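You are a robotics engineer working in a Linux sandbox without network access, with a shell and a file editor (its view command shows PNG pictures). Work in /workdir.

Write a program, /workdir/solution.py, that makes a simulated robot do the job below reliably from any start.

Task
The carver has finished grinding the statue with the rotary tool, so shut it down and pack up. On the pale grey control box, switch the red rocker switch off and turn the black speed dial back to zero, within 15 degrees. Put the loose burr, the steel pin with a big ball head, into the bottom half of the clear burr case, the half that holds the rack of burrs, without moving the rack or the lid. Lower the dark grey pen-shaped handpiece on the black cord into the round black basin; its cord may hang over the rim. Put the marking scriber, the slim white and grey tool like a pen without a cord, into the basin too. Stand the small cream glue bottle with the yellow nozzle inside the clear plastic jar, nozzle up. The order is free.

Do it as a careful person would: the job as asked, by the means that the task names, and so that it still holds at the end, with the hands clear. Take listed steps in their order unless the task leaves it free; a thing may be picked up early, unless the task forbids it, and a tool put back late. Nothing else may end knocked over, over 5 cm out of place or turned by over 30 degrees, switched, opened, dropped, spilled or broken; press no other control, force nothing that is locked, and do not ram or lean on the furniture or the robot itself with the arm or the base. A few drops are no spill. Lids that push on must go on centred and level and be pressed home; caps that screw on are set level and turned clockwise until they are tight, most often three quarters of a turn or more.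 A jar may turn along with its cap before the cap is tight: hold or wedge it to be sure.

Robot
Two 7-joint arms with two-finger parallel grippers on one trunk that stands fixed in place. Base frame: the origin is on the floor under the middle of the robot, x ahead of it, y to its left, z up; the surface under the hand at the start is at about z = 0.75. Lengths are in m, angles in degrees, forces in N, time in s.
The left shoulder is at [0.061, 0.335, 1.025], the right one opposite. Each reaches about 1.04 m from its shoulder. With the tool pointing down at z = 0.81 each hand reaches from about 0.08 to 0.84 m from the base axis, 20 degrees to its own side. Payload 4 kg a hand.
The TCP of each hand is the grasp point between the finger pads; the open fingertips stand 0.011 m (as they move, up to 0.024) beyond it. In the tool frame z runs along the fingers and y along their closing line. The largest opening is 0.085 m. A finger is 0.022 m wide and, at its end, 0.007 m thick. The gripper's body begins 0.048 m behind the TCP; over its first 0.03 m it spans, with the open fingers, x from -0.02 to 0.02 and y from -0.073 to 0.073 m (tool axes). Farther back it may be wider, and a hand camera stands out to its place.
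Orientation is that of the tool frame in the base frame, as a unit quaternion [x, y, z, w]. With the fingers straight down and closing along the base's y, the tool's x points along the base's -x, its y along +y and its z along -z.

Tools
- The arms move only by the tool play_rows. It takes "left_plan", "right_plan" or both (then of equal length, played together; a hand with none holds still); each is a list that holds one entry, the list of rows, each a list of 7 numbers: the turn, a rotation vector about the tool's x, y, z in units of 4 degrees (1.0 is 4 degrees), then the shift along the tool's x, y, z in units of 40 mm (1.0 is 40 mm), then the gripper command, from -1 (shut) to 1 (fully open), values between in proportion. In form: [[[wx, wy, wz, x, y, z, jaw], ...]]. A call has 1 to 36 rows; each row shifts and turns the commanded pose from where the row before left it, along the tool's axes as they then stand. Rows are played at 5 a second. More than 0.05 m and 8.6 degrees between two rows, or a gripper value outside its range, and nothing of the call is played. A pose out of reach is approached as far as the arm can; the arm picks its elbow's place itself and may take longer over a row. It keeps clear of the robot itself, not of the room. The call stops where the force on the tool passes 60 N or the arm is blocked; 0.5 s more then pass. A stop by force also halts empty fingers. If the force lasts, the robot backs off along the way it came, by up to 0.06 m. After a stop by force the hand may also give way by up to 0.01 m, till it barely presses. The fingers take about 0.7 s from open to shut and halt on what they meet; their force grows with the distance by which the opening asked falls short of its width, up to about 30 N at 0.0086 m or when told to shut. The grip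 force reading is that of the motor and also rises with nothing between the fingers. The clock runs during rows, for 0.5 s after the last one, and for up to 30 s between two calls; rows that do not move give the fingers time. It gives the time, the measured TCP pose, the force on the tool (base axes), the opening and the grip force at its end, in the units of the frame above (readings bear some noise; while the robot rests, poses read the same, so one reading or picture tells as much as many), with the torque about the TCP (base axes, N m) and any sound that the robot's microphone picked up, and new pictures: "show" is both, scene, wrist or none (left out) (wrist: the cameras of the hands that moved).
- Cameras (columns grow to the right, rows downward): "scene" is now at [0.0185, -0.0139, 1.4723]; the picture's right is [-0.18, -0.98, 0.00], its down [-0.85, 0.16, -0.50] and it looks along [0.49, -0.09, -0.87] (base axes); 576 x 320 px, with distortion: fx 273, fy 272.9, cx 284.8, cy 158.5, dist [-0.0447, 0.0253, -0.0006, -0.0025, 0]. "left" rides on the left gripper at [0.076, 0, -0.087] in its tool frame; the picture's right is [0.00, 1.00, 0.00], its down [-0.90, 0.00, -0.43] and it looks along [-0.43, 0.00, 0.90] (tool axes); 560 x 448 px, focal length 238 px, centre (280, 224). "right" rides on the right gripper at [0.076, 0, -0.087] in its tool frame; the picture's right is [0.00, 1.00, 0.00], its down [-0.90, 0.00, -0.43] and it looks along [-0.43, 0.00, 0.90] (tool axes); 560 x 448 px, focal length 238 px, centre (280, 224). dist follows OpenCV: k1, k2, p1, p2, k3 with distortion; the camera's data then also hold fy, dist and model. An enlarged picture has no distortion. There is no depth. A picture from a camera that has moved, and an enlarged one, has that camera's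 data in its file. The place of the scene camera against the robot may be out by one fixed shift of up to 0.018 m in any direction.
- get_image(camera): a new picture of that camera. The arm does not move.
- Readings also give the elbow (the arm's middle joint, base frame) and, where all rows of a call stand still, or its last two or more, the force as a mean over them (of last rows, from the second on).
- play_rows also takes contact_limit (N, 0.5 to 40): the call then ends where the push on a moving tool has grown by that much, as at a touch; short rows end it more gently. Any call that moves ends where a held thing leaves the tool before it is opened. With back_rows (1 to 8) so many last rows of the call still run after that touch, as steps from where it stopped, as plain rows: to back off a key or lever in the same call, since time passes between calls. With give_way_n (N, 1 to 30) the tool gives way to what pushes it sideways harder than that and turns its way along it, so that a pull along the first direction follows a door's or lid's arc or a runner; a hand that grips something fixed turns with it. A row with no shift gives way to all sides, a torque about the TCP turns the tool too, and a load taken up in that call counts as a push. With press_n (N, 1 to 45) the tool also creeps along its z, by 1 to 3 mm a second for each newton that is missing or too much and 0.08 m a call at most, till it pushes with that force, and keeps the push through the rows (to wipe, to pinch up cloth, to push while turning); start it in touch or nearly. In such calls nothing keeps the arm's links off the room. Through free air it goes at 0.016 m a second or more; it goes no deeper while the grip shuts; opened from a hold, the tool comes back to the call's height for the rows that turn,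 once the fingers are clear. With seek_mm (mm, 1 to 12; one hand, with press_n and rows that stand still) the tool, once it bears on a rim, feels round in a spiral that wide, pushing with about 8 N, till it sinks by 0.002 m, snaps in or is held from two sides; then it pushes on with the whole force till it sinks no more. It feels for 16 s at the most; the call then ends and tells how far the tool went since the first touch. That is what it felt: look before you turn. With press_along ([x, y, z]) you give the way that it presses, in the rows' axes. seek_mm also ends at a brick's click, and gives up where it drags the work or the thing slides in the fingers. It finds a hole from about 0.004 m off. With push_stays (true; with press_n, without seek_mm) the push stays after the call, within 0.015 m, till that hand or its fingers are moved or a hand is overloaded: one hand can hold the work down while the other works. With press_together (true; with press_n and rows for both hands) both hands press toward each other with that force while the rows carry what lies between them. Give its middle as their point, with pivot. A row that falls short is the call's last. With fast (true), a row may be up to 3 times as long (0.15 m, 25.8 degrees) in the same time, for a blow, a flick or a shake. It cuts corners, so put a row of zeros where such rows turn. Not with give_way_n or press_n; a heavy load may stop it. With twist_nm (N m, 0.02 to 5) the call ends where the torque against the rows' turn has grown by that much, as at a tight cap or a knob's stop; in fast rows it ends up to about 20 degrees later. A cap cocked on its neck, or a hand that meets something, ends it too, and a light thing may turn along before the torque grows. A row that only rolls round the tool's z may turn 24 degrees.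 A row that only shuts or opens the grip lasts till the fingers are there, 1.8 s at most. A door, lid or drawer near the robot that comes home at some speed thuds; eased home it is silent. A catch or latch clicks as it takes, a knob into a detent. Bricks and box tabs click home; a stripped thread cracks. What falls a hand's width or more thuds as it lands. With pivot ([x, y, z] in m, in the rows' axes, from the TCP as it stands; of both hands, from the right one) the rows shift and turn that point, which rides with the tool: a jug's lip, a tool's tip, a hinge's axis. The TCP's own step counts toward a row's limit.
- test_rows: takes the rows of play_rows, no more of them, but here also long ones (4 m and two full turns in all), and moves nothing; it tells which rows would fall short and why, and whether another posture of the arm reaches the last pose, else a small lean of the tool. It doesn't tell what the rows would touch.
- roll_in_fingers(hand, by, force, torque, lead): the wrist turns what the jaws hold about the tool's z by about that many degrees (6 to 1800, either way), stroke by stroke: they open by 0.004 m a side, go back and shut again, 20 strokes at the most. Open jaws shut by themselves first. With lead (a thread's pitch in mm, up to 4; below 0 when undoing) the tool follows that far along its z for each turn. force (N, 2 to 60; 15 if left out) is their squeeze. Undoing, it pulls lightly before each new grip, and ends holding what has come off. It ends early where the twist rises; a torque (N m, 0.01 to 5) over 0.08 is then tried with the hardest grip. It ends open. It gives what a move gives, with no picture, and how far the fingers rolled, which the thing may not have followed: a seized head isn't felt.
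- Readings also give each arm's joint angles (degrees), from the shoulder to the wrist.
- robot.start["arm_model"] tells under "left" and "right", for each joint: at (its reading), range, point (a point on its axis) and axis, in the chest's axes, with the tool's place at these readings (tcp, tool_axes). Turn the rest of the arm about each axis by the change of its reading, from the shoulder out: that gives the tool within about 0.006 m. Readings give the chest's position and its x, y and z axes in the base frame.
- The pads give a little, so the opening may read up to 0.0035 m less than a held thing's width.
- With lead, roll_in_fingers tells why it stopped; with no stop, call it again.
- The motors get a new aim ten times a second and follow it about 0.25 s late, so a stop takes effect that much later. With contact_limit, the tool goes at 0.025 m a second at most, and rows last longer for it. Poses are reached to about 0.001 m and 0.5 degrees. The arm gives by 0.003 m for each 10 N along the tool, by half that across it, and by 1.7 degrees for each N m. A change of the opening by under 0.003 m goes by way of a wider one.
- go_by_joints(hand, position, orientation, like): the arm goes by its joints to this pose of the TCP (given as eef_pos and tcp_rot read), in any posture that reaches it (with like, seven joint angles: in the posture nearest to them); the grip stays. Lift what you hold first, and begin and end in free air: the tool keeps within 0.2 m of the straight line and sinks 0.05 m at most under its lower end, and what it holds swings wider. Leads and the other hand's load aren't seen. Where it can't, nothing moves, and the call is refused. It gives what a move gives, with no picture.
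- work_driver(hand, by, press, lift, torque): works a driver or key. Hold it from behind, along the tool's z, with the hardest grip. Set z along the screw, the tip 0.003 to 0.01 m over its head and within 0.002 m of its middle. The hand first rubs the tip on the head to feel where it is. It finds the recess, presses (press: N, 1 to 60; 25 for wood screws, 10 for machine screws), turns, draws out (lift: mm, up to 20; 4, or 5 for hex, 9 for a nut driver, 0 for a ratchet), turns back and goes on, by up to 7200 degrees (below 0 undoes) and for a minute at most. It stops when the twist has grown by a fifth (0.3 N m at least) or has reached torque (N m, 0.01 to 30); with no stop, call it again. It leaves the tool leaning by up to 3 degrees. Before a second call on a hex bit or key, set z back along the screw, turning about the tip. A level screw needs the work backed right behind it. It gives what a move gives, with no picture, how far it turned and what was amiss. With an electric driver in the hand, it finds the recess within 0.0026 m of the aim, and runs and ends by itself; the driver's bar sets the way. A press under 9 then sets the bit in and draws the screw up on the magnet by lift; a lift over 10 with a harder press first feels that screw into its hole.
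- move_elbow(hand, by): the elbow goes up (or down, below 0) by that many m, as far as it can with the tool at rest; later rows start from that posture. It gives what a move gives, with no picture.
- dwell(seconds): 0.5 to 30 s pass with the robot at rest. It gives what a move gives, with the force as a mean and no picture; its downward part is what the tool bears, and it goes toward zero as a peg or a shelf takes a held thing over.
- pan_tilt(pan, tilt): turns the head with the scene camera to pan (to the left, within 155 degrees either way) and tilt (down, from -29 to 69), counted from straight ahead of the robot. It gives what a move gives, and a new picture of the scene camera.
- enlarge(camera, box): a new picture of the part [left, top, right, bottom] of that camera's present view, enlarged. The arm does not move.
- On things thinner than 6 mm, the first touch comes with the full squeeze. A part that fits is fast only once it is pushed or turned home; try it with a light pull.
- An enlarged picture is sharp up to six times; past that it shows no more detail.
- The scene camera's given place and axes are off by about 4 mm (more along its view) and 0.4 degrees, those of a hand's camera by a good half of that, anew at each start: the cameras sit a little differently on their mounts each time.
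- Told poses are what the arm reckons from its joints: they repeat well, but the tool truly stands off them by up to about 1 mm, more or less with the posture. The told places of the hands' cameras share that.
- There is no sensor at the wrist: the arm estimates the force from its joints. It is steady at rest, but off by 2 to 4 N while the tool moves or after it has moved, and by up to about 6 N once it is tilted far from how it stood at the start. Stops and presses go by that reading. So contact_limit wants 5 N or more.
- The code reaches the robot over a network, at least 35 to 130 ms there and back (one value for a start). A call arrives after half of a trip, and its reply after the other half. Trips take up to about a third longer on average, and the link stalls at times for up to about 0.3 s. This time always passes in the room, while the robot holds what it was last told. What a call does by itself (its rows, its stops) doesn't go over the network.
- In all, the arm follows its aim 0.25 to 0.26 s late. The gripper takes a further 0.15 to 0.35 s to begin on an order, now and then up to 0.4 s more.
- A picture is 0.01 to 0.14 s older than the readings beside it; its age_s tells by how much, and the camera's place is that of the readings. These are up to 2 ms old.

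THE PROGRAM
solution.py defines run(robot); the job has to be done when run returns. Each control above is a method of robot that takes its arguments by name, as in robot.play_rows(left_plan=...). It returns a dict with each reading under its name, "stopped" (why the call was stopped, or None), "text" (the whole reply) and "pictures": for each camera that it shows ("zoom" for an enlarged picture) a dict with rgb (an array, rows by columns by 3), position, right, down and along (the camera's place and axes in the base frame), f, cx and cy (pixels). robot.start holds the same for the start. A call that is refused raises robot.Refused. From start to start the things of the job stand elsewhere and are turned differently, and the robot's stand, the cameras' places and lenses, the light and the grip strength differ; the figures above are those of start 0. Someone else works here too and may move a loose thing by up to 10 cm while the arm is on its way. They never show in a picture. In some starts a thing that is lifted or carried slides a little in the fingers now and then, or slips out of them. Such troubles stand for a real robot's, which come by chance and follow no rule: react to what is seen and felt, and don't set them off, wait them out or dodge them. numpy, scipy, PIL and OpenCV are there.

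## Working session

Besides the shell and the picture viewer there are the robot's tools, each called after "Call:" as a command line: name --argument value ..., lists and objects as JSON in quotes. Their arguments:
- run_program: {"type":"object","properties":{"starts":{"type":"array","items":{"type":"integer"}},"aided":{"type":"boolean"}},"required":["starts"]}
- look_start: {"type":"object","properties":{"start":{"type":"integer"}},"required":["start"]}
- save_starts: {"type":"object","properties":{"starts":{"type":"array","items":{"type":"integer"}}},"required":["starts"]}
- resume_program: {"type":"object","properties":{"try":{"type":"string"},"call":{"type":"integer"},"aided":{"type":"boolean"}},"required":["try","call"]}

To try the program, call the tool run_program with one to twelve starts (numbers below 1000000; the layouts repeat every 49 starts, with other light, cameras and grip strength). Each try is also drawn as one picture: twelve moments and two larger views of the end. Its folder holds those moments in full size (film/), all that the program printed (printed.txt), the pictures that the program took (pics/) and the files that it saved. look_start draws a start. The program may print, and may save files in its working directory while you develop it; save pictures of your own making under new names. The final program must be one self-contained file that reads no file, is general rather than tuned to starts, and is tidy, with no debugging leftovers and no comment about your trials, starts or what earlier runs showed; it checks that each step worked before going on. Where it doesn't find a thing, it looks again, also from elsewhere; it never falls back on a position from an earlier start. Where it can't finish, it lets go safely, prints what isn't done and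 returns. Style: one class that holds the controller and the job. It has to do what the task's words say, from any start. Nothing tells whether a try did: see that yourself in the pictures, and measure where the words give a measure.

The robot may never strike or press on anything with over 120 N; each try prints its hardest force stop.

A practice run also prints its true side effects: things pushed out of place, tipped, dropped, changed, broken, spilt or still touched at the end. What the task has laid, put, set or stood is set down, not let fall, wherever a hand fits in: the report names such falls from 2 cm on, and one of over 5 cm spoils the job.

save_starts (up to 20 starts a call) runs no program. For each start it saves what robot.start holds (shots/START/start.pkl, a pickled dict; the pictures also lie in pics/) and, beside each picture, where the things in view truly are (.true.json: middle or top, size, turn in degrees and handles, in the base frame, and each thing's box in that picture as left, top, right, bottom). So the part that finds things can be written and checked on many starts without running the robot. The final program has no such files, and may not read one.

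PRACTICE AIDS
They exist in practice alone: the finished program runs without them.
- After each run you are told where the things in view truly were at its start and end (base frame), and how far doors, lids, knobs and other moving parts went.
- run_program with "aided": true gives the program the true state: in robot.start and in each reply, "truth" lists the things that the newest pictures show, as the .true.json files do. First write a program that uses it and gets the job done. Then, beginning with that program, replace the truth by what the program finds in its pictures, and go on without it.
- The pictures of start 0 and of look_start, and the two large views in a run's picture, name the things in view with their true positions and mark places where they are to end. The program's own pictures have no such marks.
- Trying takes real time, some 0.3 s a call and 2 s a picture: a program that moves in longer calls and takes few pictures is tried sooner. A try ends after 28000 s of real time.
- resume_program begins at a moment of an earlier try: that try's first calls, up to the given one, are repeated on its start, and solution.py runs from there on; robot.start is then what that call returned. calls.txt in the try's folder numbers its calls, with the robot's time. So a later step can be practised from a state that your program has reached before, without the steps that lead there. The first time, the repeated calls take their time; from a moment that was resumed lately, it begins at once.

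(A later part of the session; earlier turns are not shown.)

```bash
cd /workdir; cat src/50_job.py
```

```text
# ---------------------------------------------------------------- the job

# Places from which to search the bench: hand, TCP, lean away from the robot. The first two of each
# hand take in most of it.
LOOKOUTS = [("right", (0.36, -0.25, 1.05), 0), ("right", (0.66, -0.28, 1.03), 25),
            ("left", (0.38, 0.28, 1.08), 0), ("left", (0.60, 0.22, 1.06), 10),
            ("right", (0.44, -0.42, 1.02), 0), ("left", (0.40, 0.06, 1.06), 0),
            ("left", (0.36, 0.50, 1.05), 0), ("right", (0.52, -0.12, 1.04), 10),
            ("right", (0.34, -0.55, 1.05), 0), ("left", (0.56, 0.36, 1.10), 0)]
FIRST_LOOKOUT = {"case": 0, "burr": 0, "control box": 1, "basin": 2, "jar": 2, "bottle": 2,
                 "fallen bottle": 2, "scriber": 3, "handpiece": 3}
PARKED = {"left": np.array([0.36, 0.46, 1.07]), "right": np.array([0.36, -0.50, 1.07])}
CRUISE = 0.155  # how high over the bench an empty hand travels
ATTEMPTS = 6


class PackUp:
    """Drives the two arms through the job and checks each step. Mishaps raise RuntimeError."""

    def __init__(self, robot):
        self.robot = robot
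        self.readings = dict(robot.start)
        self.opening = {hand: FULL_OPENING for hand in SHOULDER}
        self.finger_fit = {hand: -np.linalg.norm(CAMERA_SHIFTS, axis=1) for hand in SHOULDER}
        self.loads = {}  # by hand: what it holds, the grasp, the width and the tool's pose at the pick
        self.places = {}
        self.last_seen = {name: LOOKOUTS[number][1] for name, number in FIRST_LOOKOUT.items()}
        self.let_go = set()  # things that have left the fingers and may be in their containers
        self.refused = {name: [] for name in CHORES}
        self.litter = {"case": 0.0, "basin": 0.0}
        self.presses = 0
        self.setting = 0.0

    # ------------------------------------------------------------ moving

    def pose(self, hand):
        return (np.array(self.readings[hand + "_eef_pos"], float),
                Rotation.from_quat(self.readings[hand + "_tcp_rot"]).as_matrix())

    def width(self, hand):
        return self.readings[hand + "_grip_width"]

    def play(self, hand, poses, **options):
        """Leads the tool through the poses, one row each; tells why it was stopped, if it was."""
        jaw = float(np.clip(2 * self.opening[hand] / FULL_OPENING - 1, -1, 1))
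        for first in range(0, len(poses), 36):
            rows, (position, R) = [], self.pose(hand)
            for target, turned in poses[first:first + 36]:
                spin = np.degrees(Rotation.from_matrix(R.T @ turned).as_rotvec())
                rows.append([*map(float, spin / 4), *map(float, (target - position) @ R / 0.04), jaw])
                position, R = target, turned
            reply = self.robot.play_rows(**{hand + "_plan": [rows]}, **options)
            self.readings.update(reply)
            if reply["stopped"]:
                return reply["stopped"]
        return None

    def path(self, hand, corners, step):
        """Poses along straight stretches, turning the way that keeps the last joint off its stop."""
        position, R = self.pose(hand)
        yaw, lean = yaw_and_lean(R)
        roll = self.readings[hand + "_joint angles"][6] * (1 if hand == "right" else -1)
        easy = bearing_of_wrist(hand, (position, R)) + 180 + roll
        yaw, poses = easy + wrapped(yaw - easy), []
        for target, turned in corners:
            target = within_reach(hand, target, turned)
            new_yaw, new_lean = yaw_and_lean(turned)
            easy = bearing_of_wrist(hand, (target, turned)) + 180
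            near = abs(wrapped(new_yaw - yaw)) < 20
            new_yaw = yaw + wrapped(new_yaw - yaw) if near else easy + wrapped(new_yaw - easy)
            angle = np.hypot(new_yaw - yaw, np.degrees(np.linalg.norm(new_lean - lean)))
            count = int(np.ceil(max(np.linalg.norm(target - position) / step, angle / 7, 1e-6)))
            for part in np.arange(1, count + 1) / count:
                R = Rotation.from_rotvec(lean + part * (new_lean - lean)).as_matrix() @ leaning(yaw + part * (new_yaw - yaw))
                place = within_reach(hand, position + part * (target - position), R)
                before = poses[-1][0] if poses else self.pose(hand)[0]
                pieces = int(np.linalg.norm(place - before) / 0.048) + 1
                poses += [(before + (place - before) * k / pieces, R) for k in range(1, pieces + 1)]
            position, yaw, lean = target, new_yaw, new_lean
        return poses

    def move(self, hand, *corners, step=0.04, **options):
        """Moves along straight stretches; tells why it was stopped, if it was."""
        poses = self.path(hand, corners, step)
        stopped = self.play(hand, poses + poses[-1:], **options)
        self.check_hold(hand)
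        return stopped

    def shift(self, hand, offset, **options):
        position, R = self.pose(hand)
        return self.move(hand, (position + offset, R), **options)

    def safe_height(self, hand, R):
        """The TCP height at which a hand and its load pass over the things on the bench."""
        lowest = lowest_point(R, self.width(hand))
        if hand not in self.loads:
            return BENCH + CRUISE - lowest
        name, grasp = self.loads[hand]["name"], self.loads[hand]["grasp"]
        underside = (BULK[name] * [1, 1, 0] - grasp[0]) @ grasp[1] @ R.T
        return BENCH + CHORES[name]["carry"] - min(lowest, underside[:, 2].min())

    def travel(self, hand, goal):
        """Goes to a pose over the top of the things on the bench."""
        here = self.pose(hand)
        height = max(self.safe_height(hand, R) for _, R in (here, goal))
        corners = [(np.append(position[:2], max(position[2], height)), R) for position, R in (here, goal)]
        if apart(here[0], goal[0]) < 0.03 and turn_between(here[1], goal[1]) < 20:
            corners = []
        if self.move(hand, *corners, goal, step=0.025 if hand in self.loads else 0.04):
            raise RuntimeError(f"the {hand} arm was stopped on its way")

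    def feel_toward(self, hand, goal, step, limit=6):
        """Creeps toward a pose until something resists twice over; tells how far short it ended."""
        short = np.inf
        for _ in range(4):
            stopped = self.move(hand, goal, step=step, contact_limit=limit)
            before, short = short, np.linalg.norm(self.pose(hand)[0] - goal[0])
            if not stopped or short < 0.002 or before - short < 0.002:
                break
        return short

    def set_opening(self, hand, opening):
        self.opening[hand] = opening
        self.play(hand, [self.pose(hand)] * 2)

    def check_hold(self, hand):
        load = self.loads.get(hand)
        if load and (self.width(hand) < 0.001 or abs(self.width(hand) - load["width"]) > 0.005):
            raise RuntimeError(f"the {load['name']} has slipped")

    def park(self, hand):
        if apart(self.pose(hand)[0], PARKED[hand]) > 0.02:
            self.travel(hand, (PARKED[hand], leaning(180)))

    def make_room(self, hand):
        self.park("left" if hand == "right" else "right")

    # ------------------------------------------------------------ seeing

    def view_of(self, hand, picture):
        """A picture with the camera's place corrected by where it has seen the fingertips."""
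        shift = CAMERA_SHIFTS[np.argmax(self.finger_fit[hand])]
        position = picture["position"] + shift @ np.array([picture["right"], picture["down"], picture["along"]])
        return make_view({**picture, "position": position}, self.pose(hand), self.width(hand))

    def look(self, hand):
        reply = self.robot.get_image(camera=hand)
        self.readings.update(reply)
        picture = reply["pictures"][hand]
        if hand not in self.loads and self.width(hand) > 0.01:
            self.finger_fit[hand] += fingertip_fit(make_view(picture), self.pose(hand), self.width(hand))
        return self.view_of(hand, picture)

    def close_up(self, hand, view, points):
        """An enlargement of the part of a view that shows the points."""
        columns, rows = project(view, points)
        height, width = view["rgb"].shape[:2]
        half = np.clip(max(np.ptp(columns), np.ptp(rows) * width / height) * 0.62 + 8, width / 12, width / 2)
        if half > 0.36 * width:
            return view
        half = np.array([half, half * height / width])
        middle = np.clip([(columns.min() + columns.max()) / 2, (rows.min() + rows.max()) / 2], half, [width, height] - half)
        reply = self.robot.enlarge(camera=hand, box=[int(round(v)) for v in (*(middle - half), *(middle + half))])
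        return self.view_of(hand, reply["pictures"]["zoom"])

    def spot(self, hand, view, name, centre, radius):
        """Seeks a thing round a place in a view; gives its pose and the picture that shows it, or None.

        Less evidence will do for a thing that is just where it was seen before."""
        shape, known = SHAPES[name], self.places.get(name)
        rough = candidates(view, shape, centre, radius, 5) + ([(np.append(known[0][:2], centre[2]), known[1])] if known else [])
        for pose, score in sorted((best_fit(view, shape, pose) for pose in rough), key=lambda fit: -fit[1])[:3]:
            mark = shape["mark"] - (0.08 if known and is_near(shape, pose, known, 0.006) else 0)
            if score > mark - 0.08:
                points = np.vstack([clue["rows"][:, :3] for clue in shape["clues"]])
                closer = self.close_up(hand, view, pose[0] + points @ pose[1].T)
                pose, score = best_fit(closer, shape, pose)
                if score > mark:
                    return pose, closer
        return None

    def search(self, lookout, names):
        """Looks down from a lookout and notes the places of those of the things that it shows."""
        hand, position, lean = lookout
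        self.make_room(hand)
        self.opening[hand] = FULL_OPENING
        self.travel(hand, (np.array(position), leaning(180, lean)))
        view = self.look(hand)
        for name in names:
            found = self.spot(hand, view, name, np.append(view["position"][:2], BENCH), 0.32)
            if found:
                self.places[name] = found[0]

    def survey(self):
        for number in (2, 3, 0, 1):
            self.search(LOOKOUTS[number], [name for name, first in FIRST_LOOKOUT.items()
                                           if first == number and name != "fallen bottle"])

    def find(self, *names):
        """Searches the bench, nearest lookout first, until one of the things is seen; gives its name."""
        lookouts = sorted(LOOKOUTS, key=lambda lookout: apart(lookout[1], self.last_seen[names[0]]))
        while not any(name in self.places for name in names):
            if not lookouts:
                raise RuntimeError(f"the {names[0]} can't be found")
            self.search(lookouts.pop(0), names)
        return next(name for name in names if name in self.places)

    def forget(self, name):
        if name in self.places:
            self.last_seen[name] = self.places.pop(name)[0]

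    def spot_again(self, hand, name, radius=0.13):
        """Takes a new look at a thing from where the hand is; gives the picture, or None if it's gone."""
        centre = np.append(self.places[name][0][:2], BENCH)
        found = self.spot(hand, self.look(hand), name, centre, radius)
        if found:
            self.places[name] = found[0]
        return found and found[1]

    def look_down_on(self, hand, name, yaw=180, sight=-UP):
        """Brings the camera over a thing, higher each time that it isn't seen there; gives the picture."""
        self.make_room(hand)
        for distance in (0.25, 0.31, 0.37, 0.31):
            centre = self.places[name][0]
            position, R = vantage(hand, centre, distance, yaw, sight)
            rise = max(self.safe_height(hand, R) - position[2], 0)
            self.travel(hand, (position + rise * sight / sight[2], R))
            view = self.spot_again(hand, name)
            if view and apart(self.places[name][0], centre) < 0.03:
                return view
        self.forget(name)
        raise RuntimeError(f"the {name} isn't where it was")

    # ------------------------------------------------------------ the control box

    def inspect_box(self, back):
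        """Looks at the control box from `back` in front of its dial, or else from near there."""
        self.find("control box")
        self.make_room("right")
        for offset in ([-back, 0.01, 0.22], [-back - 0.02, 0.05, 0.25], [-back, -0.05, 0.25]):
            self.travel("right", compose(self.places["control box"], (np.array(offset), leaning(180, 25))))
            view = self.spot_again("right", "control box")
            if view:
                return view
        self.forget("control box")
        raise RuntimeError("the control box isn't where it was")

    def is_off(self):
        return not display_lit(self.inspect_box(0.19), self.places["control box"])

    def press_rocker(self):
        """Presses the rocker's near end down with the edge of the shut fingertips."""
        self.opening["right"] = 0.0
        self.inspect_box(0.07)
        options = []
        for lean in (15, 25, 35):
            R = leaning(180, lean)
            tip = ROCKER + [-0.008, 0, 0] - R @ np.array([-0.010, 0, 0.0235])
            options.append(compose(self.places["control box"], (tip, R)))
        position, R = min(options, key=lambda pose: strain("right", pose) + abs(pose[1][2, 2] + 0.9))
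        self.move("right", (position + 0.06 * UP, R), (position + 0.025 * UP, R))
        self.move("right", (position, R), step=0.002, contact_limit=min(12 + 3 * self.presses, 21))
        self.presses += 1
        self.shift("right", 0.05 * UP)

    def is_at_zero(self):
        self.opening["right"] = 0.055
        self.inspect_box(0.07)
        box_pose = self.places["control box"]
        view = self.close_up("right", self.look("right"), box_pose[0] + disc((0, 0, DIAL_TOP), 0.022))
        self.setting = (DIAL_ZERO - pointer_heading(view, box_pose) + 45) % 360 - 45
        return abs(self.setting) < 7

    def turn_dial(self):
        """Turns the dial counter-clockwise by its setting, stroke by stroke, or until it meets its stop."""
        def stroke(lean, middle):
            R = leaning(180 + middle + swings, lean, middle + swings)
            pads = (DIAL_GRIP + 0.0002 * max(lean - 25, 0)) * UP
            return compose(self.places["control box"], (pads - 0.014 * R[:, :, 2], R))

        angle = abs(self.setting) + 3
        count = int(np.ceil(angle / 60))
        swings = np.linspace(-0.5, 0.5, int(angle / count / 3) + 2) * angle / count
        choice = min(itertools.product((20, 25, 30, 35), (0, -10, 10, -20, 20)),
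                     key=lambda option: strain("right", stroke(*option)).max() + 0.01 * option[0])
        poses = list(zip(*stroke(*choice)))
        position, R = poses[0]
        for _ in range(count):
            self.move("right", (position + 0.04 * UP, R))
            if self.feel_toward("right", (position, R), 0.006, limit=8) > 0.005:
                raise RuntimeError("the fingers didn't get round the dial")
            self.set_opening("right", 0.03)
            if not 0.033 < self.width("right") < 0.042:
                raise RuntimeError("the fingers missed the dial")
            at_stop = self.play("right", poses[1:], twist_nm=0.4)
            self.set_opening("right", 0.055)
            self.shift("right", 0.04 * UP)
            if at_stop:
                return

    # ------------------------------------------------------------ packing

    def bulk(self, *left_out):
        points = [position + BULK[name] @ R.T for name, (position, R) in self.places.items() if name not in left_out]
        return np.vstack(points + [np.empty((0, 3))])

    def rests(self, name):
        job = CHORES[name]
        place = self.places[job["target"]]
        cord = heading_of(self.places.get("control box", (place[0] + unit(0),))[0] - place[0])
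        return free_rests(job, job["rests"](place, cord), self.bulk(name, job["target"]))

    def plan_grasp(self, name):
        plans = {hand: best_grasp(hand, CHORES[name], self.places[name], self.rests(name), self.bulk(name),
                                  self.refused[name]) for hand in SHOULDER}
        usual = LOOKOUTS[FIRST_LOOKOUT[name]][0]
        hand = min(plans, key=lambda hand: plans[hand][0] + (hand != usual))
        if plans[hand][0] > 20:
            raise RuntimeError(f"the {name} can't be got at")
        return hand, plans[hand][1]

    def plan_rest(self, hand):
        name, grasp = self.loads[hand]["name"], self.loads[hand]["grasp"]
        cost, pose = best_rest(hand, CHORES[name], grasp, self.rests(name), self.bulk(name))
        if cost > 20:
            raise RuntimeError(f"the {name} can't be set down out of this grasp")
        return pose

    def hover_over(self, name):
        """Brings an open hand over a thing until a fresh look shows it there; gives hand and grasp."""
        for _ in range(4):
            hand, grasp = self.plan_grasp(name)
            expected = self.places[name]
            position, R = compose(expected, grasp)
            self.make_room(hand)
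            self.opening[hand] = CHORES[name]["opening"]
            self.travel(hand, (position - 0.12 * R[:, 2], R))
            if not self.spot_again(hand, name):
                self.look_down_on(hand, name)
            if is_near(SHAPES[name], self.places[name], expected, 0.008):
                return hand, grasp
        raise RuntimeError(f"the {name} keeps moving")

    def pick(self, name):
        """Takes a thing off the bench; gives the hand that holds it."""
        hand, grasp = self.hover_over(name)
        position, R = compose(self.places[name], grasp)
        self.travel(hand, (position - 0.09 * R[:, 2], R))
        self.feel_toward(hand, (position - 0.012 * R[:, 2], R), 0.008)
        onto_bench = 0.003 * UP if name == "burr" else 0
        if self.feel_toward(hand, (position - onto_bench, R), 0.003, limit=5) > 0.006:
            self.refused[name].append(grasp[1])
            raise RuntimeError(f"something is in the way of taking the {name}")
        self.set_opening(hand, 0.0)
        if not CHORES[name]["widths"][0] < self.width(hand) < CHORES[name]["widths"][1]:
            raise RuntimeError(f"the fingers missed the {name}")
        self.loads[hand] = {"name": name, "width": self.width(hand), "origin": self.pose(hand),
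                            "grasp": centred(compose(inverse(self.places[name]), self.pose(hand)))}
        self.shift(hand, (self.safe_height(hand, R) - position[2]) * UP, step=0.015)
        return hand

    def lower(self, hand, goal, way_in, beyond):
        """Lowers the load to a pose, and on until it rests; tells how far short of the pose it ended."""
        position, R = goal
        height = max(self.safe_height(hand, R) - position[2], 0.05)
        self.travel(hand, (position - height * way_in, R))
        self.feel_toward(hand, (position - 0.02 * way_in, R), 0.008)
        self.feel_toward(hand, (position + beyond * way_in, R), 0.003, limit=5)
        return self.pose(hand)[0][2] - position[2]

    def release(self, hand):
        """Opens the fingers a little and notes where the load now lies."""
        load = self.loads.pop(hand)
        self.places[load["name"]] = compose(self.pose(hand), inverse(load["grasp"]))
        self.set_opening(hand, CHORES[load["name"]]["release"])

    def set_down(self, hand):
        """Carries the load to its place, lowers it until it rests and lets go."""
        name = self.loads[hand]["name"]
        job = CHORES[name]
        for _ in range(2):
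            if job["target"] != name:
                self.look_down_on(hand, job["target"], yaw_and_lean(self.plan_rest(hand)[1])[0])
            position, R = self.plan_rest(hand)
            way_in, beyond = (R[:, 2] / -R[2, 2], 0) if name == "burr" else (-UP, 0.015)
            short = self.lower(hand, (position, R), way_in, beyond)
            if short < job["leeway"]:
                self.release(hand)
            self.shift(hand, -max(0.1 - short, 0.02) * way_in, step=0.012)
            if hand not in self.loads:
                return
        self.refused[name].append(self.loads[hand]["grasp"][1])
        raise RuntimeError(f"something is in the way of setting the {name} down")

    def stow(self, name):
        """Takes a thing to its container; a fallen bottle is first stood up on the bench."""
        self.find(CHORES[name]["target"])
        if name in self.let_go:
            self.let_go.remove(name)
            self.forget(name)
        if name == "bottle" and self.find(name, "fallen bottle") != name:
            self.set_down(self.pick("fallen bottle"))
            self.last_seen[name] = self.places["fallen bottle"][0]
        self.forget("fallen bottle")
        self.find(name)
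        self.set_down(self.pick(name))
        self.let_go.add(name)

    def is_stowed(self, name):
        """Looks into the thing's container, once the thing has been in the fingers."""
        if name not in self.let_go:
            return False
        target, hand = CHORES[name]["target"], LOOKOUTS[FIRST_LOOKOUT[name]][0]
        self.find(target)
        self.opening[hand] = 0.06
        under_rack = -0.35 * self.places[target][1][:, 1] * (target == "case")
        view = self.look_down_on(hand, target, sight=normalised(under_rack - UP))
        if target == "jar":
            found = self.spot(hand, view, "bottle", self.places["jar"][0] + FLOOR * UP, 0.025)
            return bool(found) and apart(found[0][0], self.places["jar"][0]) < 0.025
        covered = litter(view, self.places[target], *FLOORS[target])
        if covered < self.litter[target] + CHORES[name]["covers"]:
            return False
        self.litter[target] = covered
        return True

    # ------------------------------------------------------------ mishaps and the whole job

    def put_back(self, hand):
        """Sets the load down where it was taken from."""
        load = self.loads[hand]
        load["width"] = self.width(hand)
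        self.shift(hand, 0.03 * UP, step=0.015)
        self.lower(hand, load["origin"], -UP, 0.015)
        self.release(hand)

    def recover(self):
        """Gets both hands empty, and clear of the bench."""
        for hand in SHOULDER:
            if hand in self.loads and self.width(hand) > 0.001:
                with contextlib.suppress(RuntimeError, self.robot.Refused):
                    self.put_back(hand)
            if hand in self.loads:
                name = self.loads[hand]["name"]
                self.release(hand)
                self.forget(name)
                self.let_go.add(name)
            if self.width(hand) > self.opening[hand] + 0.002:
                self.set_opening(hand, min(self.width(hand) + 0.012, FULL_OPENING))
            position, R = self.pose(hand)
            rise = self.safe_height(hand, R) - position[2]
            if rise > 0.005:
                self.shift(hand, rise * normalised(UP - R[:, 2]), step=0.015)

    def attempt(self, step):
        """Runs a step and gives its result, or None after clearing up a mishap."""
        try:
            return step()
        except (RuntimeError, self.robot.Refused) as mishap:
            print(f"Mishap: {mishap}.")
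            with contextlib.suppress(RuntimeError, self.robot.Refused):
                self.recover()
        return None

    def see_to(self, is_done, do):
        """Repeats a step until a look shows it done; tells whether it is."""
        for _ in range(ATTEMPTS):
            done = self.attempt(is_done)
            if done:
                return True
            if done is not None:
                self.attempt(do)
        return bool(self.attempt(is_done))

    def run(self):
        steps = {"switch the control box off": (self.is_off, self.press_rocker),
                 "turn the dial to zero": (self.is_at_zero, self.turn_dial)}
        for name in ("burr", "scriber", "handpiece", "bottle"):
            steps[f"put the {name} into the {CHORES[name]['target']}"] = (
                functools.partial(self.is_stowed, name), functools.partial(self.stow, name))
        self.attempt(self.survey)
        left_over = [words for words, step in steps.items() if not self.see_to(*step)]
        for hand in SHOULDER:
            self.attempt(functools.partial(self.park, hand))
        print("Not done: " + "; ".join(left_over) + "." if left_over else "All done.")


def run(robot):
    PackUp(robot).run()
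```

```bash
cd /workdir; cat dev/debug.py dev/seen.py dev/build.sh
```

```text
# ---- DEV ONLY
import time as _t, pickle as _pk, traceback as _tb
_log = open('log.txt', 'w'); _T = {}; _seen = []; _t0 = _t.time()
_NAME={'control box':'speed dial','burr':'round burr','case':'burr case_top','handpiece':'rotary handpiece','scriber':'marking scriber','bottle':'glue bottle','fallen bottle':'glue bottle','jar':'plastic jar','basin':'black rubber basin_top'}
def _p(*a): print(*a, file=_log, flush=True)
def _note(rep):
    for t in rep.get('truth') or []: _T[t['name'] + ('_top' if 'top' in t else '')] = t
class _Proxy:
    def __init__(s, r): s._r = r; s.start = r.start; s.Refused = r.Refused; s.n = 0; _note(r.start)
    def __getattr__(s, k):
        def f(**kw):
            rep = getattr(s._r, k)(**kw); s.n += 1; _note(rep)
            if k == 'play_rows':
                h = 'left' if 'left_plan' in kw else 'right'; R = Rotation.from_quat(rep[h+'_tcp_rot']).as_matrix(); y, l = yaw_and_lean(R)
                extra = [x for x in rep['text'].split('\n') if not x.startswith(('left_','right_','time_s','chest','head','left j','right j','stopped in'))]
                _p(f"  #{s.n} t={rep['time_s']} {h[0]}{len(kw[h+'_plan'][0])} {np.round(rep[h+'_eef_pos'],4).tolist()} y{y:.0f} l{np.degrees(np.linalg.norm(l)):.0f} F{rep[h+'_wrist_force']} w{rep[h+'_grip_width']} g{rep[h+'_grasp_force']} q{np.round(rep[h+'_joint angles']).astype(int).tolist()}", str(rep['stopped'] or '')[:130], *extra)
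            else: _p(f"  #{s.n} {k} {kw}"[:100])
            return rep
        return f
def _wrap(name):
    old = getattr(PackUp, name)
    def new(s, *a, **k):
        _p(f">{name}", *[x for x in a if isinstance(x, (str, int, float))], f"[{_t.time()-_t0:.0f}s]")
        try: r = old(s, *a, **k)
        except Exception as e:
            _p(f"!{name} {type(e).__name__} {e}"); raise
        if isinstance(r, (bool, float, str, np.bool_)): _p(f"<{name} {r}")
        return r
    setattr(PackUp, name, new)
for _n in [n for n in vars(PackUp) if not n.startswith('_') and n not in ('pose','width','play','path','move','shift','travel','check_hold','view_of','look','close_up','spot','bulk','rests','park','make_room','set_opening','run','search','plan_grasp','safe_height','plan_rest','attempt','see_to','find','forget','spot_again','inspect_box','feel_toward','release') and callable(getattr(PackUp,n))]: _wrap(_n)
_old_fit = best_fit; _fits = []
def best_fit(view, shape, pose, *a, **k):
    r = _old_fit(view, shape, pose, *a, **k); _fits.append((view['f'] > 240, r[1], r[0])); return r
_old_spot = PackUp.spot
def _spot(s, hand, view, name, centre, radius, *a, **k):
    _fits.clear(); r = _old_spot(s, hand, view, name, centre, radius, *a, **k)
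    t = _T.get(_NAME.get(name.split(' in ')[0])); c = np.array(t.get('centre', t.get('top'))) if t else None
    txt = ' '.join(f"{'z' if z else ''}{sc:.2f}{'*' if t and apart(p[0], c) < 0.012 else ''}" for z, sc, p in _fits)
    _p(f"  SPOT {name} #{s.robot.n} [{txt}]", (f"at {np.round(r[0][0],4).tolist()} h{heading_of(r[0][1][:,0]):.0f}" + (f" err {np.round((r[0][0]-c)[:2]*1000,1).tolist()}" if t else '')) if r else 'NONE', 'cal', np.round(CAMERA_SHIFTS[s.finger_fit[hand].argmax()]*1000,1).tolist())
    _seen.append(dict(n=s.robot.n, name=name, hand=hand, tool=s.pose(hand), width=s.width(hand), held=s.loads.get(hand,{}).get('name'), centre=centre, radius=radius, found=r and r[0], truth=dict(_T), places=dict(s.places),
        pic={k: view[k] for k in ('rgb','position','right','down','along','f','cx','cy')}, zoom=r and {k: r[1][k] for k in ('rgb','position','right','down','along','f','cx','cy')}))
    return r
PackUp.spot = _spot
_old_litter = litter
def litter(*a):
    r = _old_litter(*a); _p(f"  LITTER {r*1e4:.2f}"); return r
_old_ph = pointer_heading
def pointer_heading(*a):
    r = _old_ph(*a); _p(f"  DIAL {(DIAL_ZERO - r + 45) % 360 - 45:.1f}"); return r
_old_bg = best_grasp
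def best_grasp(hand, *a):
    r = _old_bg(hand, *a); _p(f"  PLAN {hand} {r[0]:.1f}"); return r
_run = run
def run(robot):
    try: _run(_Proxy(robot))
    except Exception:
        _p(_tb.format_exc()); print(_tb.format_exc()[-400:])
    _pk.dump(_seen, open('seen.pkl', 'wb'))
import sys,time; sys.path.insert(0,'/workdir/dev')
import util; from util import mont,glob,pickle
exec(''.join(open(f).read() for f in sorted(glob.glob('/workdir/src/[0-4]*.py'))))
NAME={'control box':'speed dial','burr':'round burr','case':'burr case_top','handpiece':'rotary handpiece','scriber':'marking scriber','bottle':'glue bottle','fallen bottle':'glue bottle','jar':'plastic jar','basin':'black rubber basin_top'}
def load(run,s=None):
    out=[]
    for d in sorted(glob.glob(f'/workdir/runs/{run}_start{s if s is not None else "*"}')):
        try: L=pickle.load(open(d+'/seen.pkl','rb'))
        except Exception: continue
        for e in L: e['s']=int(d.split('start')[1]); e['run']=run; out.append(e)
    return out
def V(e,k='pic'):
    return make_view(e[k],e['tool'],e['width'])
def tpos(e,n=None):
    t=e['truth'].get(NAME[n or e['name']])
    return None if t is None else np.array(t.get('centre',t.get('top')))
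def draw(view,shp,pose,scale=1):
    im=cv2.resize(view['rgb'][...,::-1],None,fx=scale,fy=scale,interpolation=cv2.INTER_CUBIC).copy()
    for k,c in enumerate(shp['clues']):
        rows=c['rows']; pts=pose[0]+rows[:,:3]@pose[1].T
        if rows.shape[1]>3:
            o=normalised(np.cross(pts-view['position'],rows[:,3:6]@pose[1].T)); e=rows[:,7:]@pose[1].T
            pts=pts+e*np.sign((o*e).sum(-1,keepdims=True))+rows[:,6:7]*o
        for u,v in zip(*project(view,pts)):
            if abs(u)<3000 and abs(v)<3000: cv2.circle(im,(int(u*scale),int(v*scale)),1,[(0,255,0),(255,255,0),(255,0,255),(0,255,255),(255,0,0)][k%5],-1)
    return im
def clue_scores(view,shp,pose):
    g=max(0.0015,1.3*max(0.0006,1.2*pixel_size(view,pose[0])))
    return np.round([agreement(view,c,(pose[0][None],pose[1][None]),g)[0] for c in shp['clues']],2)
#!/bin/bash
cd /workdir
python3 - "$@" <<'PY'
import glob,sys
s='\n\n\n'.join(open(f).read().strip('\n') for f in sorted(glob.glob('src/*.py')))+'\n'
if 'dev' in sys.argv: s+=open('dev/debug.py').read()
for a in sys.argv[1:]:
    if a.endswith('.py'): s+=open(a).read()
open('solution.py','w').write(s); compile(s,'solution.py','exec'); print(len(s.split('\n')),'lines')
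PY
```

```bash
cd /workdir/runs; ls 011_start58 011_start58/pics | head -60; cut -c1-170 011_start58/log.txt | grep -v 'get_image\|enlarge' | sed -n 1,32p
```

```text
011_start58:
calls.txt
film
film.png
log.txt
pics
printed.txt
seen.pkl
solution.py

011_start58/pics:
000_left.json
000_left.png
000_right.json
000_right.png
000_scene.json
000_scene.png
005_left.json
005_left.png
006_zoom.json
006_zoom.png
007_zoom.json
007_zoom.png
008_zoom.json
008_zoom.png
010_left.json
010_left.png
011_zoom.json
011_zoom.png
013_zoom.json
013_zoom.png
017_right.json
017_right.png
018_zoom.json
018_zoom.png
020_zoom.json
020_zoom.png
023_right.json
023_right.png
024_zoom.json
024_zoom.png
026_right.json
026_right.png
027_zoom.json
027_zoom.png
030_right.json
030_right.png
031_zoom.json
031_zoom.png
032_right.json
032_right.png
033_zoom.json
033_zoom.png
061_right.json
061_right.png
062_zoom.json
062_zoom.png
063_right.json
063_right.png
064_zoom.json
>survey [0s]
  #1 t=6.4 r29 [0.3599, -0.4999, 1.0694] y180 l0 F[-0.8, -1.1, -0.4] w0.085 g0.0 q[-41, 6, -13, 96, 1, 78, 28] 
  #2 t=12.9 l29 [0.3797, 0.2803, 1.0787] y180 l0 F[-0.1, -0.5, -0.4] w0.085 g0.0 q[-1, 2, -10, 98, 0, 80, -9] 
  SPOT basin #4 [0.93 0.88 0.86 z0.93] at [0.3929, 0.0377, 0.75] h0 cal [4.0, -1.2, 0.0]
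  SPOT jar #5 [0.98 z0.98] at [0.4525, 0.3187, 0.75] h0 cal [4.0, -1.2, 0.0]
  SPOT bottle #6 [0.90 z0.93] at [0.3844, 0.2335, 0.75] h0 cal [4.0, -1.2, 0.0]
  #7 t=16.4 l9 [0.6009, 0.2205, 1.0603] y-180 l10 F[0.2, 0.8, -1.6] w0.085 g0.0 q[7, 27, -10, 70, 8, 74, -17] 
  SPOT scriber #9 [0.88 0.53 0.59 0.45 0.39 z0.96] at [0.5577, 0.2622, 0.75] h98 cal [3.2, -1.2, 3.0]
  SPOT handpiece #10 [0.82 0.52 0.48 0.45 0.55 z0.81] at [0.7265, 0.2796, 0.75] h36 cal [3.2, -1.2, 3.0]
  #11 t=22.0 l12 [0.3595, 0.46, 1.07] y180 l0 F[-0.4, 0.3, -0.6] w0.085 g0.0 q[-23, 2, 1, 100, 0, 78, 24] 
  #12 t=24.6 r10 [0.3589, -0.2503, 1.0503] y180 l0 F[-1.1, -1.3, 0.7] w0.085 g0.0 q[-17, 2, -32, 104, 1, 74, -16] 
  SPOT case #14 [0.82 0.60 0.65 0.62 0.58 z0.76] at [0.3063, -0.1893, 0.75] h129 cal [0.0, 0.0, 0.0]
  SPOT burr #15 [0.99 0.57 0.55 0.51 0.55 z1.00] at [0.4368, -0.3413, 0.75] h1 cal [0.0, 0.0, 0.0]
  #16 t=37.5 r11 [0.6609, -0.2788, 1.0311] y-180 l25 F[-2.4, 0.5, -1.6] w0.085 g0.0 q[-13, 27, -30, 83, 23, 50, -22] 
  SPOT control box #18 [0.91 0.81 0.49 0.43 0.52 z0.88] at [0.8503, -0.2997, 0.75] h0 cal [-1.6, 0.4, 3.0]
>is_off [72s]
  #19 t=40.8 r3 [0.6596, -0.2903, 0.9698] y180 l25 F[-1.1, -0.1, -1.3] w0.085 g0.1 q[-13, 30, -28, 90, 28, 40, -27] 
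  SPOT control box #21 [0.92 0.70 0.42 0.51 0.47 0.92 z0.87] at [0.8496, -0.2995, 0.75] h0 cal [-1.6, 0.8, 3.0]
<is_off True
>is_at_zero [77s]
  #22 t=44.0 r6 [0.78, -0.2893, 0.9698] y-180 l25 F[-1.6, -1.3, -1.1] w0.0554 g0.2 q[-8, 46, -27, 61, 27, 53, -19] 
  SPOT control box #24 [0.88 0.37 0.40 0.69 0.33 0.88 z0.85] at [0.8498, -0.3004, 0.75] h-0 cal [-1.6, 0.8, 3.0]
  DIAL 150.0
<is_at_zero False
>turn_dial [86s]
  #27 t=47.3 r6 [0.8454, -0.298, 0.9077] y155 l20 F[-2.4, -0.5, -1.5] w0.0554 g0.1 q[3, 65, -16, 26, 26, 73, -37] 
  #28 t=49.7 r8 [0.845, -0.2983, 0.8668] y154 l20 F[-1.2, 0.1, 0.1] w0.0554 g0.1 q[3, 66, -15, 32, 26, 67, -40] 
  #29 t=51.7 r2 [0.8451, -0.2982, 0.8672] y154 l20 F[-5.5, 0.0, 0.6] w0.0374 g38.6 q[3, 66, -15, 31, 26, 67, -40] 
  #30 t=55.7 r17 [0.8453, -0.3023, 0.8667] y-155 l20 F[-2.6, 1.9, -0.9] w0.0371 g38.8 q[-10, 67, -35, 35, 26, 64, 18] 
  #31 t=57.2 r2 [0.8457, -0.3033, 0.8666] y-155 l20 F[-1.2, -0.5, -0.9] w0.0558 g0.1 q[-10, 67, -35, 35, 26, 64, 18] 
  #32 t=58.4 r3 [0.8461, -0.3026, 0.9059] y-155 l20 F[-1.5, -0.7, -0.6] w0.0558 g0.0 q[-9, 66, -35, 29, 25, 70, 19] 
  #33 t=60.8 r9 [0.8455, -0.299, 0.9081] y155 l20 F[-1.3, -1.7, -1.4] w0.0558 g0.1 q[3, 65, -17, 27, 28, 72, -38] 
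```

```bash
cd /workdir/runs; cut -c1-190 011_start94/log.txt | grep -v 'get_image\|enlarge' | awk '/>stow burr/{f=1} f' | sed -n 1,75p
```

```text
>stow burr [186s]
>pick burr [186s]
>hover_over burr [186s]
  PLAN left 2.4
  PLAN right 3.0
  #59 t=106.2 r12 [0.4421, -0.3386, 0.8872] y-178 l24 F[2.4, 0.5, 1.8] w0.0144 g0.2 q[-17, 41, -27, 89, 15, 79, -12] 
  SPOT burr #61 [0.97 0.48 0.44 0.42 0.44 0.96 z0.97] at [0.3842, -0.3393, 0.75] h1 cal [-1.6, 0.4, 3.0]
  #62 t=108.4 r2 [0.429, -0.3382, 0.8591] y-179 l24 F[2.2, 0.9, 0.5] w0.0144 g0.1 q[-17, 42, -26, 93, 15, 74, -14] 
  #63 t=112.2 r11 [0.3971, -0.3402, 0.7881] y-179 l24 F[1.3, 0.2, 2.3] w0.0144 g0.1 q[-17, 46, -24, 102, 18, 61, -16] 
  #64 t=114.2 r7 [0.3929, -0.3391, 0.7765] y-180 l24 F[2.2, 0.7, 2.1] w0.0144 g0.1 q[-17, 47, -24, 104, 19, 58, -17] stopped in row 7 (right hand): the force on the tool changed by as much a
  #65 t=115.3 r2 [0.3928, -0.3391, 0.7765] y-180 l24 F[1.9, 1.5, 2.1] w0.0144 g0.0 q[-17, 47, -24, 104, 19, 58, -17] stopped in row 2 (right hand): the force on the tool changed by as much a
  #66 t=116.7 r2 [0.3928, -0.3392, 0.7765] y-180 l24 F[2.4, 1.3, 2.4] w0.003 g31.6 q[-17, 47, -24, 104, 19, 58, -17] 
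  #67 t=118.6 r7 [0.3924, -0.3389, 0.861] y-180 l24 F[-0.1, 0.1, 0.9] w0.003 g31.2 q[-18, 38, -26, 101, 14, 69, -14] 
<pick right
>set_down right [214s]
>look_down_on right case -60.24394051692617 [214s]
  #68 t=121.4 r19 [0.3178, -0.2866, 0.8938] y-124 l11 F[2.3, 0.3, 2.1] w0.0 g27.7 q[-31, 22, -49, 122, 17, 55, 28] stopped in row 11 (right hand): the held thing left the tool; the commanded
!look_down_on RuntimeError the burr has slipped
!set_down RuntimeError the burr has slipped
!stow RuntimeError the burr has slipped
>recover [219s]
  #69 t=122.6 r2 [0.3183, -0.2862, 0.8937] y-124 l11 F[-0.5, -0.8, 1.8] w0.0081 g0.1 q[-31, 22, -49, 122, 17, 55, 28] 
  #70 t=124.0 r4 [0.322, -0.2857, 0.9313] y-124 l11 F[-1.4, 1.4, 1.8] w0.0081 g0.0 q[-34, 18, -52, 118, 12, 62, 32] 
>is_stowed burr [223s]
>look_down_on right case [223s]
  #71 t=129.2 r18 [0.1733, -0.1659, 0.9314] y135 l10 F[-0.1, -0.9, 0.7] w0.0607 g0.0 q[-26, -33, -58, 138, -28, 55, -59] 
  SPOT case #73 [0.92 0.66 0.66 0.53 0.60 0.92 z0.94] at [0.2399, -0.1927, 0.75] h108 cal [-1.6, 0.4, 3.0]
  LITTER 0.19
<is_stowed False
>stow burr [235s]
  #74 t=133.9 r10 [0.3598, -0.251, 1.0499] y180 l0 F[0.3, 2.0, 0.9] w0.0851 g0.1 q[-28, 3, -44, 104, 2, 74, -17] 
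  SPOT burr #76 [0.97 0.57 0.53 0.49 0.55 z0.99] at [0.3713, -0.254, 0.75] h-167 cal [-1.6, 0.4, 3.0]
>pick burr [251s]
>hover_over burr [251s]
  PLAN left 1.4
  PLAN right 3.5
  #77 t=142.8 r10 [0.3587, -0.5004, 1.0695] y180 l0 F[0.9, 0.2, 0.4] w0.0851 g0.0 q[-49, 6, -21, 96, 2, 78, 28] 
  #78 t=148.5 l22 [0.3736, -0.254, 0.8944] y-167 l0 F[-0.1, -0.9, 1.2] w0.0141 g0.0 q[56, 59, -20, 41, 17, 82, -81] 
  SPOT burr #80 [0.97 0.48 0.48 0.44 0.43 0.97 z0.98] at [0.3708, -0.2561, 0.75] h-168 cal [0.4, 2.4, 6.0]
  #81 t=150.6 l2 [0.3729, -0.2557, 0.8643] y-167 l0 F[0.3, -0.3, 0.8] w0.0141 g0.1 q[55, 60, -20, 45, 17, 78, -82] 
  #82 t=154.4 l11 [0.3737, -0.2553, 0.7867] y-167 l0 F[0.9, -0.4, 0.4] w0.0141 g0.0 q[55, 64, -20, 50, 19, 68, -83] 
  #83 t=156.4 l7 [0.3728, -0.256, 0.7743] y-168 l0 F[0.1, 0.4, 4.5] w0.0141 g0.0 q[55, 65, -20, 50, 20, 68, -83] 
  #84 t=158.0 l2 [0.3722, -0.2564, 0.7741] y-168 l0 F[-0.1, -1.1, 3.8] w0.003 g31.6 q[55, 65, -20, 50, 20, 67, -84] 
  #85 t=159.9 l7 [0.3722, -0.2563, 0.8571] y-168 l0 F[-0.5, -1.3, 0.1] w0.003 g30.9 q[56, 60, -20, 45, 18, 77, -82] 
<pick left
>set_down left [282s]
>look_down_on left case 107.48478189347995 [282s]
  #86 t=163.7 l16 [0.2289, -0.1471, 0.9112] y105 l0 F[-0.8, -0.5, 0.0] w0.003 g31.8 q[45, 42, -45, 84, 30, 67, -20] 
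  SPOT case #88 [0.88 0.55 0.59 0.65 0.53 0.88 z0.74] at [0.2392, -0.1892, 0.75] h108 cal [0.4, 2.4, 6.0]
>lower left 0 [295s]
  #89 t=166.8 l7 [0.1869, -0.1998, 0.8693] y107 l22 F[-0.2, -0.3, 1.0] w0.0 g29.3 q[72, 49, -31, 77, 45, 74, -41]  left hand out of reach, approached as far as the arm can: row 5 (row 5: the
!lower RuntimeError the burr has slipped
!set_down RuntimeError the burr has slipped
!stow RuntimeError the burr has slipped
>recover [298s]
  #90 t=168.2 l2 [0.1869, -0.1998, 0.8693] y107 l22 F[0.1, -0.5, 0.8] w0.0081 g0.1 q[72, 49, -31, 77, 45, 74, -41] 
  #91 t=169.0 l6 [0.1869, -0.1998, 0.8693] y107 l22 F[-0.1, -0.5, 0.6] w0.0081 g0.1 q[72, 49, -31, 77, 45, 74, -41]  left hand out of reach, approached as far as the arm can: row 1 (row 1: t
>is_stowed burr [302s]
>look_down_on right case [302s]
  #92 t=169.7 l22 [0.187, -0.1998, 0.8702] y107 l22 F[0.3, -0.5, 0.1] w0.0081 g0.1 q[72, 49, -31, 77, 45, 74, -41]  left hand out of reach, approached as far as the arm can: row 1 (row 1: th
  #93 t=175.3 r25 [0.2565, -0.2373, 0.934] y-42 l9 F[0.6, -0.6, 0.5] w0.0603 g0.0 q[-22, -13, -42, 138, -8, 43, 122]  right hand out of reach, approached as far as the arm can: row 22 (row 2
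  SPOT case #94 [0.67 0.58 0.58 0.62 0.63 0.67] NONE cal [-1.6, 0.4, 3.0]
  #95 t=177.7 r8 [0.2553, -0.2382, 0.9359] y-44 l9 F[-0.2, 1.2, 1.7] w0.0603 g0.0 q[-22, -13, -42, 138, -9, 44, 122]  right hand out of reach, approached as far as the arm can: row 2 (row 2:
  SPOT case #98 [0.69 0.55 0.49 0.52 0.57 0.69 z0.72 z0.72] NONE cal [-1.6, 0.4, 3.0]
  #99 t=181.6 r8 [0.217, -0.2575, 1.0236] y-74 l11 F[10.1, -11.9, -4.7] w0.0592 g0.1 q[-26, -29, -19, 130, -18, 72, 119]  the right upper arm leant on something, up to 22 N
  SPOT case #101 [0.87 0.65 0.66 0.58 0.58 0.87 z0.86] at [0.2399, -0.1945, 0.75] h108 cal [-4.4, 0.0, 3.0]
  LITTER 0.54
<is_stowed False
>stow burr [335s]
  #102 t=183.9 l22 [0.1789, -0.1976, 0.8734] y106 l23 F[-10.6, 13.7, 4.5] w0.0081 g0.1 q[73, 46, -30, 82, 47, 70, -45]  left hand out of reach, approached as far as the arm can: row 1 (row 1
  #103 t=190.2 r19 [0.3564, -0.2488, 1.0472] y179 l1 F[-2.8, 1.0, 1.7] w0.0851 g0.1 q[-20, 3, -37, 104, 2, 75, -18]  the right upper arm leant on something, up to 16 N
  SPOT burr #104 [0.56 0.54 0.51 0.55 0.52] NONE cal [-4.4, 0.0, 3.0]
  #105 t=197.6 r10 [0.3606, -0.5005, 1.0698] y-180 l0 F[-0.5, -0.1, -0.1] w0.0851 g0.1 q[-42, 6, -14, 96, 2, 78, 28] 
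  #106 t=198.9 l15 [0.1865, -0.1994, 0.8721] y107 l22 F[0.5, 0.9, 0.4] w0.0851 g0.1 q[72, 48, -31, 77, 44, 75, -40]  left hand out of reach, approached as far as the arm can: row 1 (row 1: t
  SPOT burr #107 [0.59 0.60 0.56 0.61 0.53] NONE cal [0.4, 2.4, 6.0]
```

```bash
cd /workdir/runs; grep -n '#68 \|#89 \|#91 \|#92 \|#93 \|#95 ' 011_start94/log.txt | cut -c1-700; echo; cat 011_start94/printed.txt | head -20; cut -c1-190 011_start94/log.txt | grep -v 'get_image\|enlarge' | awk '/#107/{f=1} f' | sed -n 1,40p
```

```text
105:  #68 t=121.4 r19 [0.3178, -0.2866, 0.8938] y-124 l11 F[2.3, 0.3, 2.1] w0.0 g27.7 q[-31, 22, -49, 122, 17, 55, 28] stopped in row 11 (right hand): the held thing left the tool; the commanded pose is now the measured one heard: thud
147:  #89 t=166.8 l7 [0.1869, -0.1998, 0.8693] y107 l22 F[-0.2, -0.3, 1.0] w0.0 g29.3 q[72, 49, -31, 77, 45, 74, -41]  left hand out of reach, approached as far as the arm can: row 5 (row 5: the arm would meet the other arm; short by 0.016 m and 4.0 degrees) heard: thud
153:  #91 t=169.0 l6 [0.1869, -0.1998, 0.8693] y107 l22 F[-0.1, -0.5, 0.6] w0.0081 g0.1 q[72, 49, -31, 77, 45, 74, -41]  left hand out of reach, approached as far as the arm can: row 1 (row 1: the arm would meet the other arm; short by 0.012 m and 0.0 degrees)
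156:  #92 t=169.7 l22 [0.187, -0.1998, 0.8702] y107 l22 F[0.3, -0.5, 0.1] w0.0081 g0.1 q[72, 49, -31, 77, 45, 74, -41]  left hand out of reach, approached as far as the arm can: row 1 (row 1: the arm would meet the other arm; short by 0.03 m and 0.0 degrees)
157:  #93 t=175.3 r25 [0.2565, -0.2373, 0.934] y-42 l9 F[0.6, -0.6, 0.5] w0.0603 g0.0 q[-22, -13, -42, 138, -8, 43, 122]  right hand out of reach, approached as far as the arm can: row 22 (row 22: the arm would meet the other arm; short by 0.013 m and 6.0 degrees)
160:  #95 t=177.7 r8 [0.2553, -0.2382, 0.9359] y-44 l9 F[-0.2, 1.2, 1.7] w0.0603 g0.0 q[-22, -13, -42, 138, -9, 44, 122]  right hand out of reach, approached as far as the arm can: row 2 (row 2: the arm would meet the other arm; short by 0.007 m and 5.0 degrees)

Mishap: the burr has slipped.
Mishap: the burr has slipped.
Mishap: the burr can't be found.
Mishap: the burr can't be found.
Mishap: the burr can't be found.
Mishap: the burr can't be found.
Not done: put the burr into the case.
  SPOT burr #107 [0.59 0.60 0.56 0.61 0.53] NONE cal [0.4, 2.4, 6.0]
  #108 t=202.8 l22 [0.1865, -0.1994, 0.8721] y107 l22 F[0.4, 1.0, 0.5] w0.0851 g0.0 q[72, 48, -31, 77, 44, 75, -40]  left hand out of reach, approached as far as the arm can: row 1 (row 1: t
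  #109 t=204.7 r7 [0.4413, -0.4192, 1.0203] y180 l0 F[-0.1, -1.0, -0.9] w0.0851 g0.1 q[-32, 14, -23, 96, 6, 70, 7] 
  SPOT burr #110 [0.56 0.49 0.51 0.63 0.40] NONE cal [-4.4, 0.0, 3.0]
  #111 t=209.9 l22 [0.1865, -0.1998, 0.8783] y107 l22 F[1.1, 1.1, 0.5] w0.0851 g0.1 q[72, 48, -31, 76, 44, 75, -40]  left hand out of reach, approached as far as the arm can: row 1 (row 1: t
  #112 t=212.8 r11 [0.5189, -0.1203, 1.0416] y-180 l10 F[1.4, 0.2, 0.9] w0.0851 g0.1 q[8, 24, -30, 81, 18, 70, -39] 
  SPOT burr #113 [0.65 0.60 0.56 0.56 0.56] NONE cal [-4.4, 0.0, 3.0]
  #114 t=223.0 l22 [0.3606, 0.4607, 1.0701] y180 l0 F[-0.6, -0.4, 1.0] w0.0851 g0.1 q[-4, 2, 21, 100, -1, 78, 25] 
  #115 t=226.5 r15 [0.3401, -0.55, 1.0474] y-180 l0 F[-1.4, 1.8, 0.2] w0.0851 g0.0 q[-44, 8, -7, 98, 1, 74, 38] 
  SPOT burr #117 [0.81 0.71 0.69 0.66 0.63 z0.58] NONE cal [-4.4, 0.0, 3.0]
  #118 t=233.7 r14 [0.6605, -0.2804, 1.0305] y180 l25 F[-0.6, -0.1, 1.4] w0.0851 g0.0 q[-5, 26, -17, 83, 14, 48, -16] 
  SPOT burr #119 [0.68 0.62 0.60 0.57 0.56] NONE cal [-1.6, 0.4, 3.0]
  #120 t=242.1 r13 [0.3605, -0.4999, 1.0712] y180 l0 F[3.1, 0.4, -1.2] w0.0851 g0.1 q[-38, 5, -10, 96, 1, 78, 28] 
  #121 t=244.2 l8 [0.381, 0.2796, 1.0804] y180 l0 F[-1.2, 0.6, -0.5] w0.0851 g0.1 q[13, 2, 4, 98, 0, 80, -8] 
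  SPOT burr #122 [0.62 0.57 0.59 0.47 0.50] NONE cal [0.4, 2.4, 6.0]
  #123 t=250.7 l9 [0.6002, 0.2217, 1.0603] y-180 l10 F[0.3, -1.3, -0.2] w0.0851 g0.1 q[15, 26, 4, 71, 0, 73, -12] 
  SPOT burr #126 [0.88 0.83 0.71 0.59 0.57 z0.53 z0.66] NONE cal [0.8, 2.0, 0.0]
  #127 t=256.2 l7 [0.5602, 0.3597, 1.1003] y180 l0 F[0.6, -1.4, 0.2] w0.0851 g0.1 q[0, 26, 6, 62, -2, 92, 6] 
  SPOT burr #128 [0.72 0.62 0.57 0.57 0.51] NONE cal [0.8, 2.0, 0.0]
  #129 t=262.4 l10 [0.3598, 0.4992, 1.0495] y180 l0 F[-0.5, -0.8, 0.8] w0.0851 g0.1 q[-19, 5, 12, 100, -1, 74, 31] 
  SPOT burr #130 [0.64 0.63 0.59 0.56 0.52] NONE cal [0.8, 2.0, 0.0]
!stow RuntimeError the burr can't be found
>recover [513s]
>is_stowed burr [513s]
<is_stowed False
>stow burr [513s]
  #131 t=268.6 l5 [0.3605, 0.4607, 1.0695] y-180 l0 F[-0.8, -0.4, 1.1] w0.0851 g0.1 q[-15, 2, 9, 100, 0, 78, 24] 
  #132 t=271.1 r10 [0.3596, -0.2506, 1.0505] y180 l0 F[-0.4, 0.2, -0.2] w0.0851 g0.0 q[-14, 2, -29, 104, 1, 74, -16] 
  SPOT burr #133 [0.57 0.51 0.52 0.50 0.56] NONE cal [-1.6, 0.4, 3.0]
  #134 t=279.1 r10 [0.3601, -0.4997, 1.0698] y-180 l0 F[0.7, 0.9, 0.5] w0.0851 g0.1 q[-42, 6, -13, 96, 1, 78, 28] 
  #135 t=282.4 l14 [0.3975, 0.0598, 1.0594] y180 l0 F[-0.5, 0.3, -0.2] w0.0851 g0.1 q[26, 18, -18, 83, 6, 80, -44] 
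  SPOT burr #136 [0.61 0.58 0.61 0.55 0.58] NONE cal [0.0, 1.6, -1.5]
  #137 t=290.6 l14 [0.3617, 0.4606, 1.0701] y180 l0 F[-0.2, -0.9, 0.4] w0.0851 g0.1 q[-15, 3, 9, 99, 0, 78, 24] 
  #138 t=292.5 r7 [0.4408, -0.4195, 1.0204] y180 l0 F[0.5, -1.6, 0.1] w0.0851 g0.0 q[-28, 14, -18, 96, 5, 70, 8] 
  SPOT burr #139 [0.57 0.58 0.58 0.50 0.57] NONE cal [-1.6, 0.4, 3.0]
  #140 t=300.2 r11 [0.5185, -0.1198, 1.0392] y180 l10 F[-0.3, -0.8, 0.6] w0.0851 g0.1 q[11, 23, -24, 82, 16, 70, -38] 
  SPOT burr #141 [0.66 0.65 0.66 0.66 0.58] NONE cal [-1.6, 0.4, 3.0]
  #142 t=309.0 r15 [0.3409, -0.5512, 1.0478] y-180 l0 F[0.4, 0.7, 1.0] w0.0851 g0.2 q[-39, 8, 0, 98, 0, 75, 39] 
  SPOT burr #143 [0.76 0.65 0.70 0.58 0.58] NONE cal [-1.6, 0.4, 3.0]
  #144 t=316.5 r14 [0.6613, -0.2807, 1.0305] y180 l25 F[0.5, -0.5, -1.0] w0.0851 g0.0 q[-2, 25, -12, 83, 12, 48, -14] 
```

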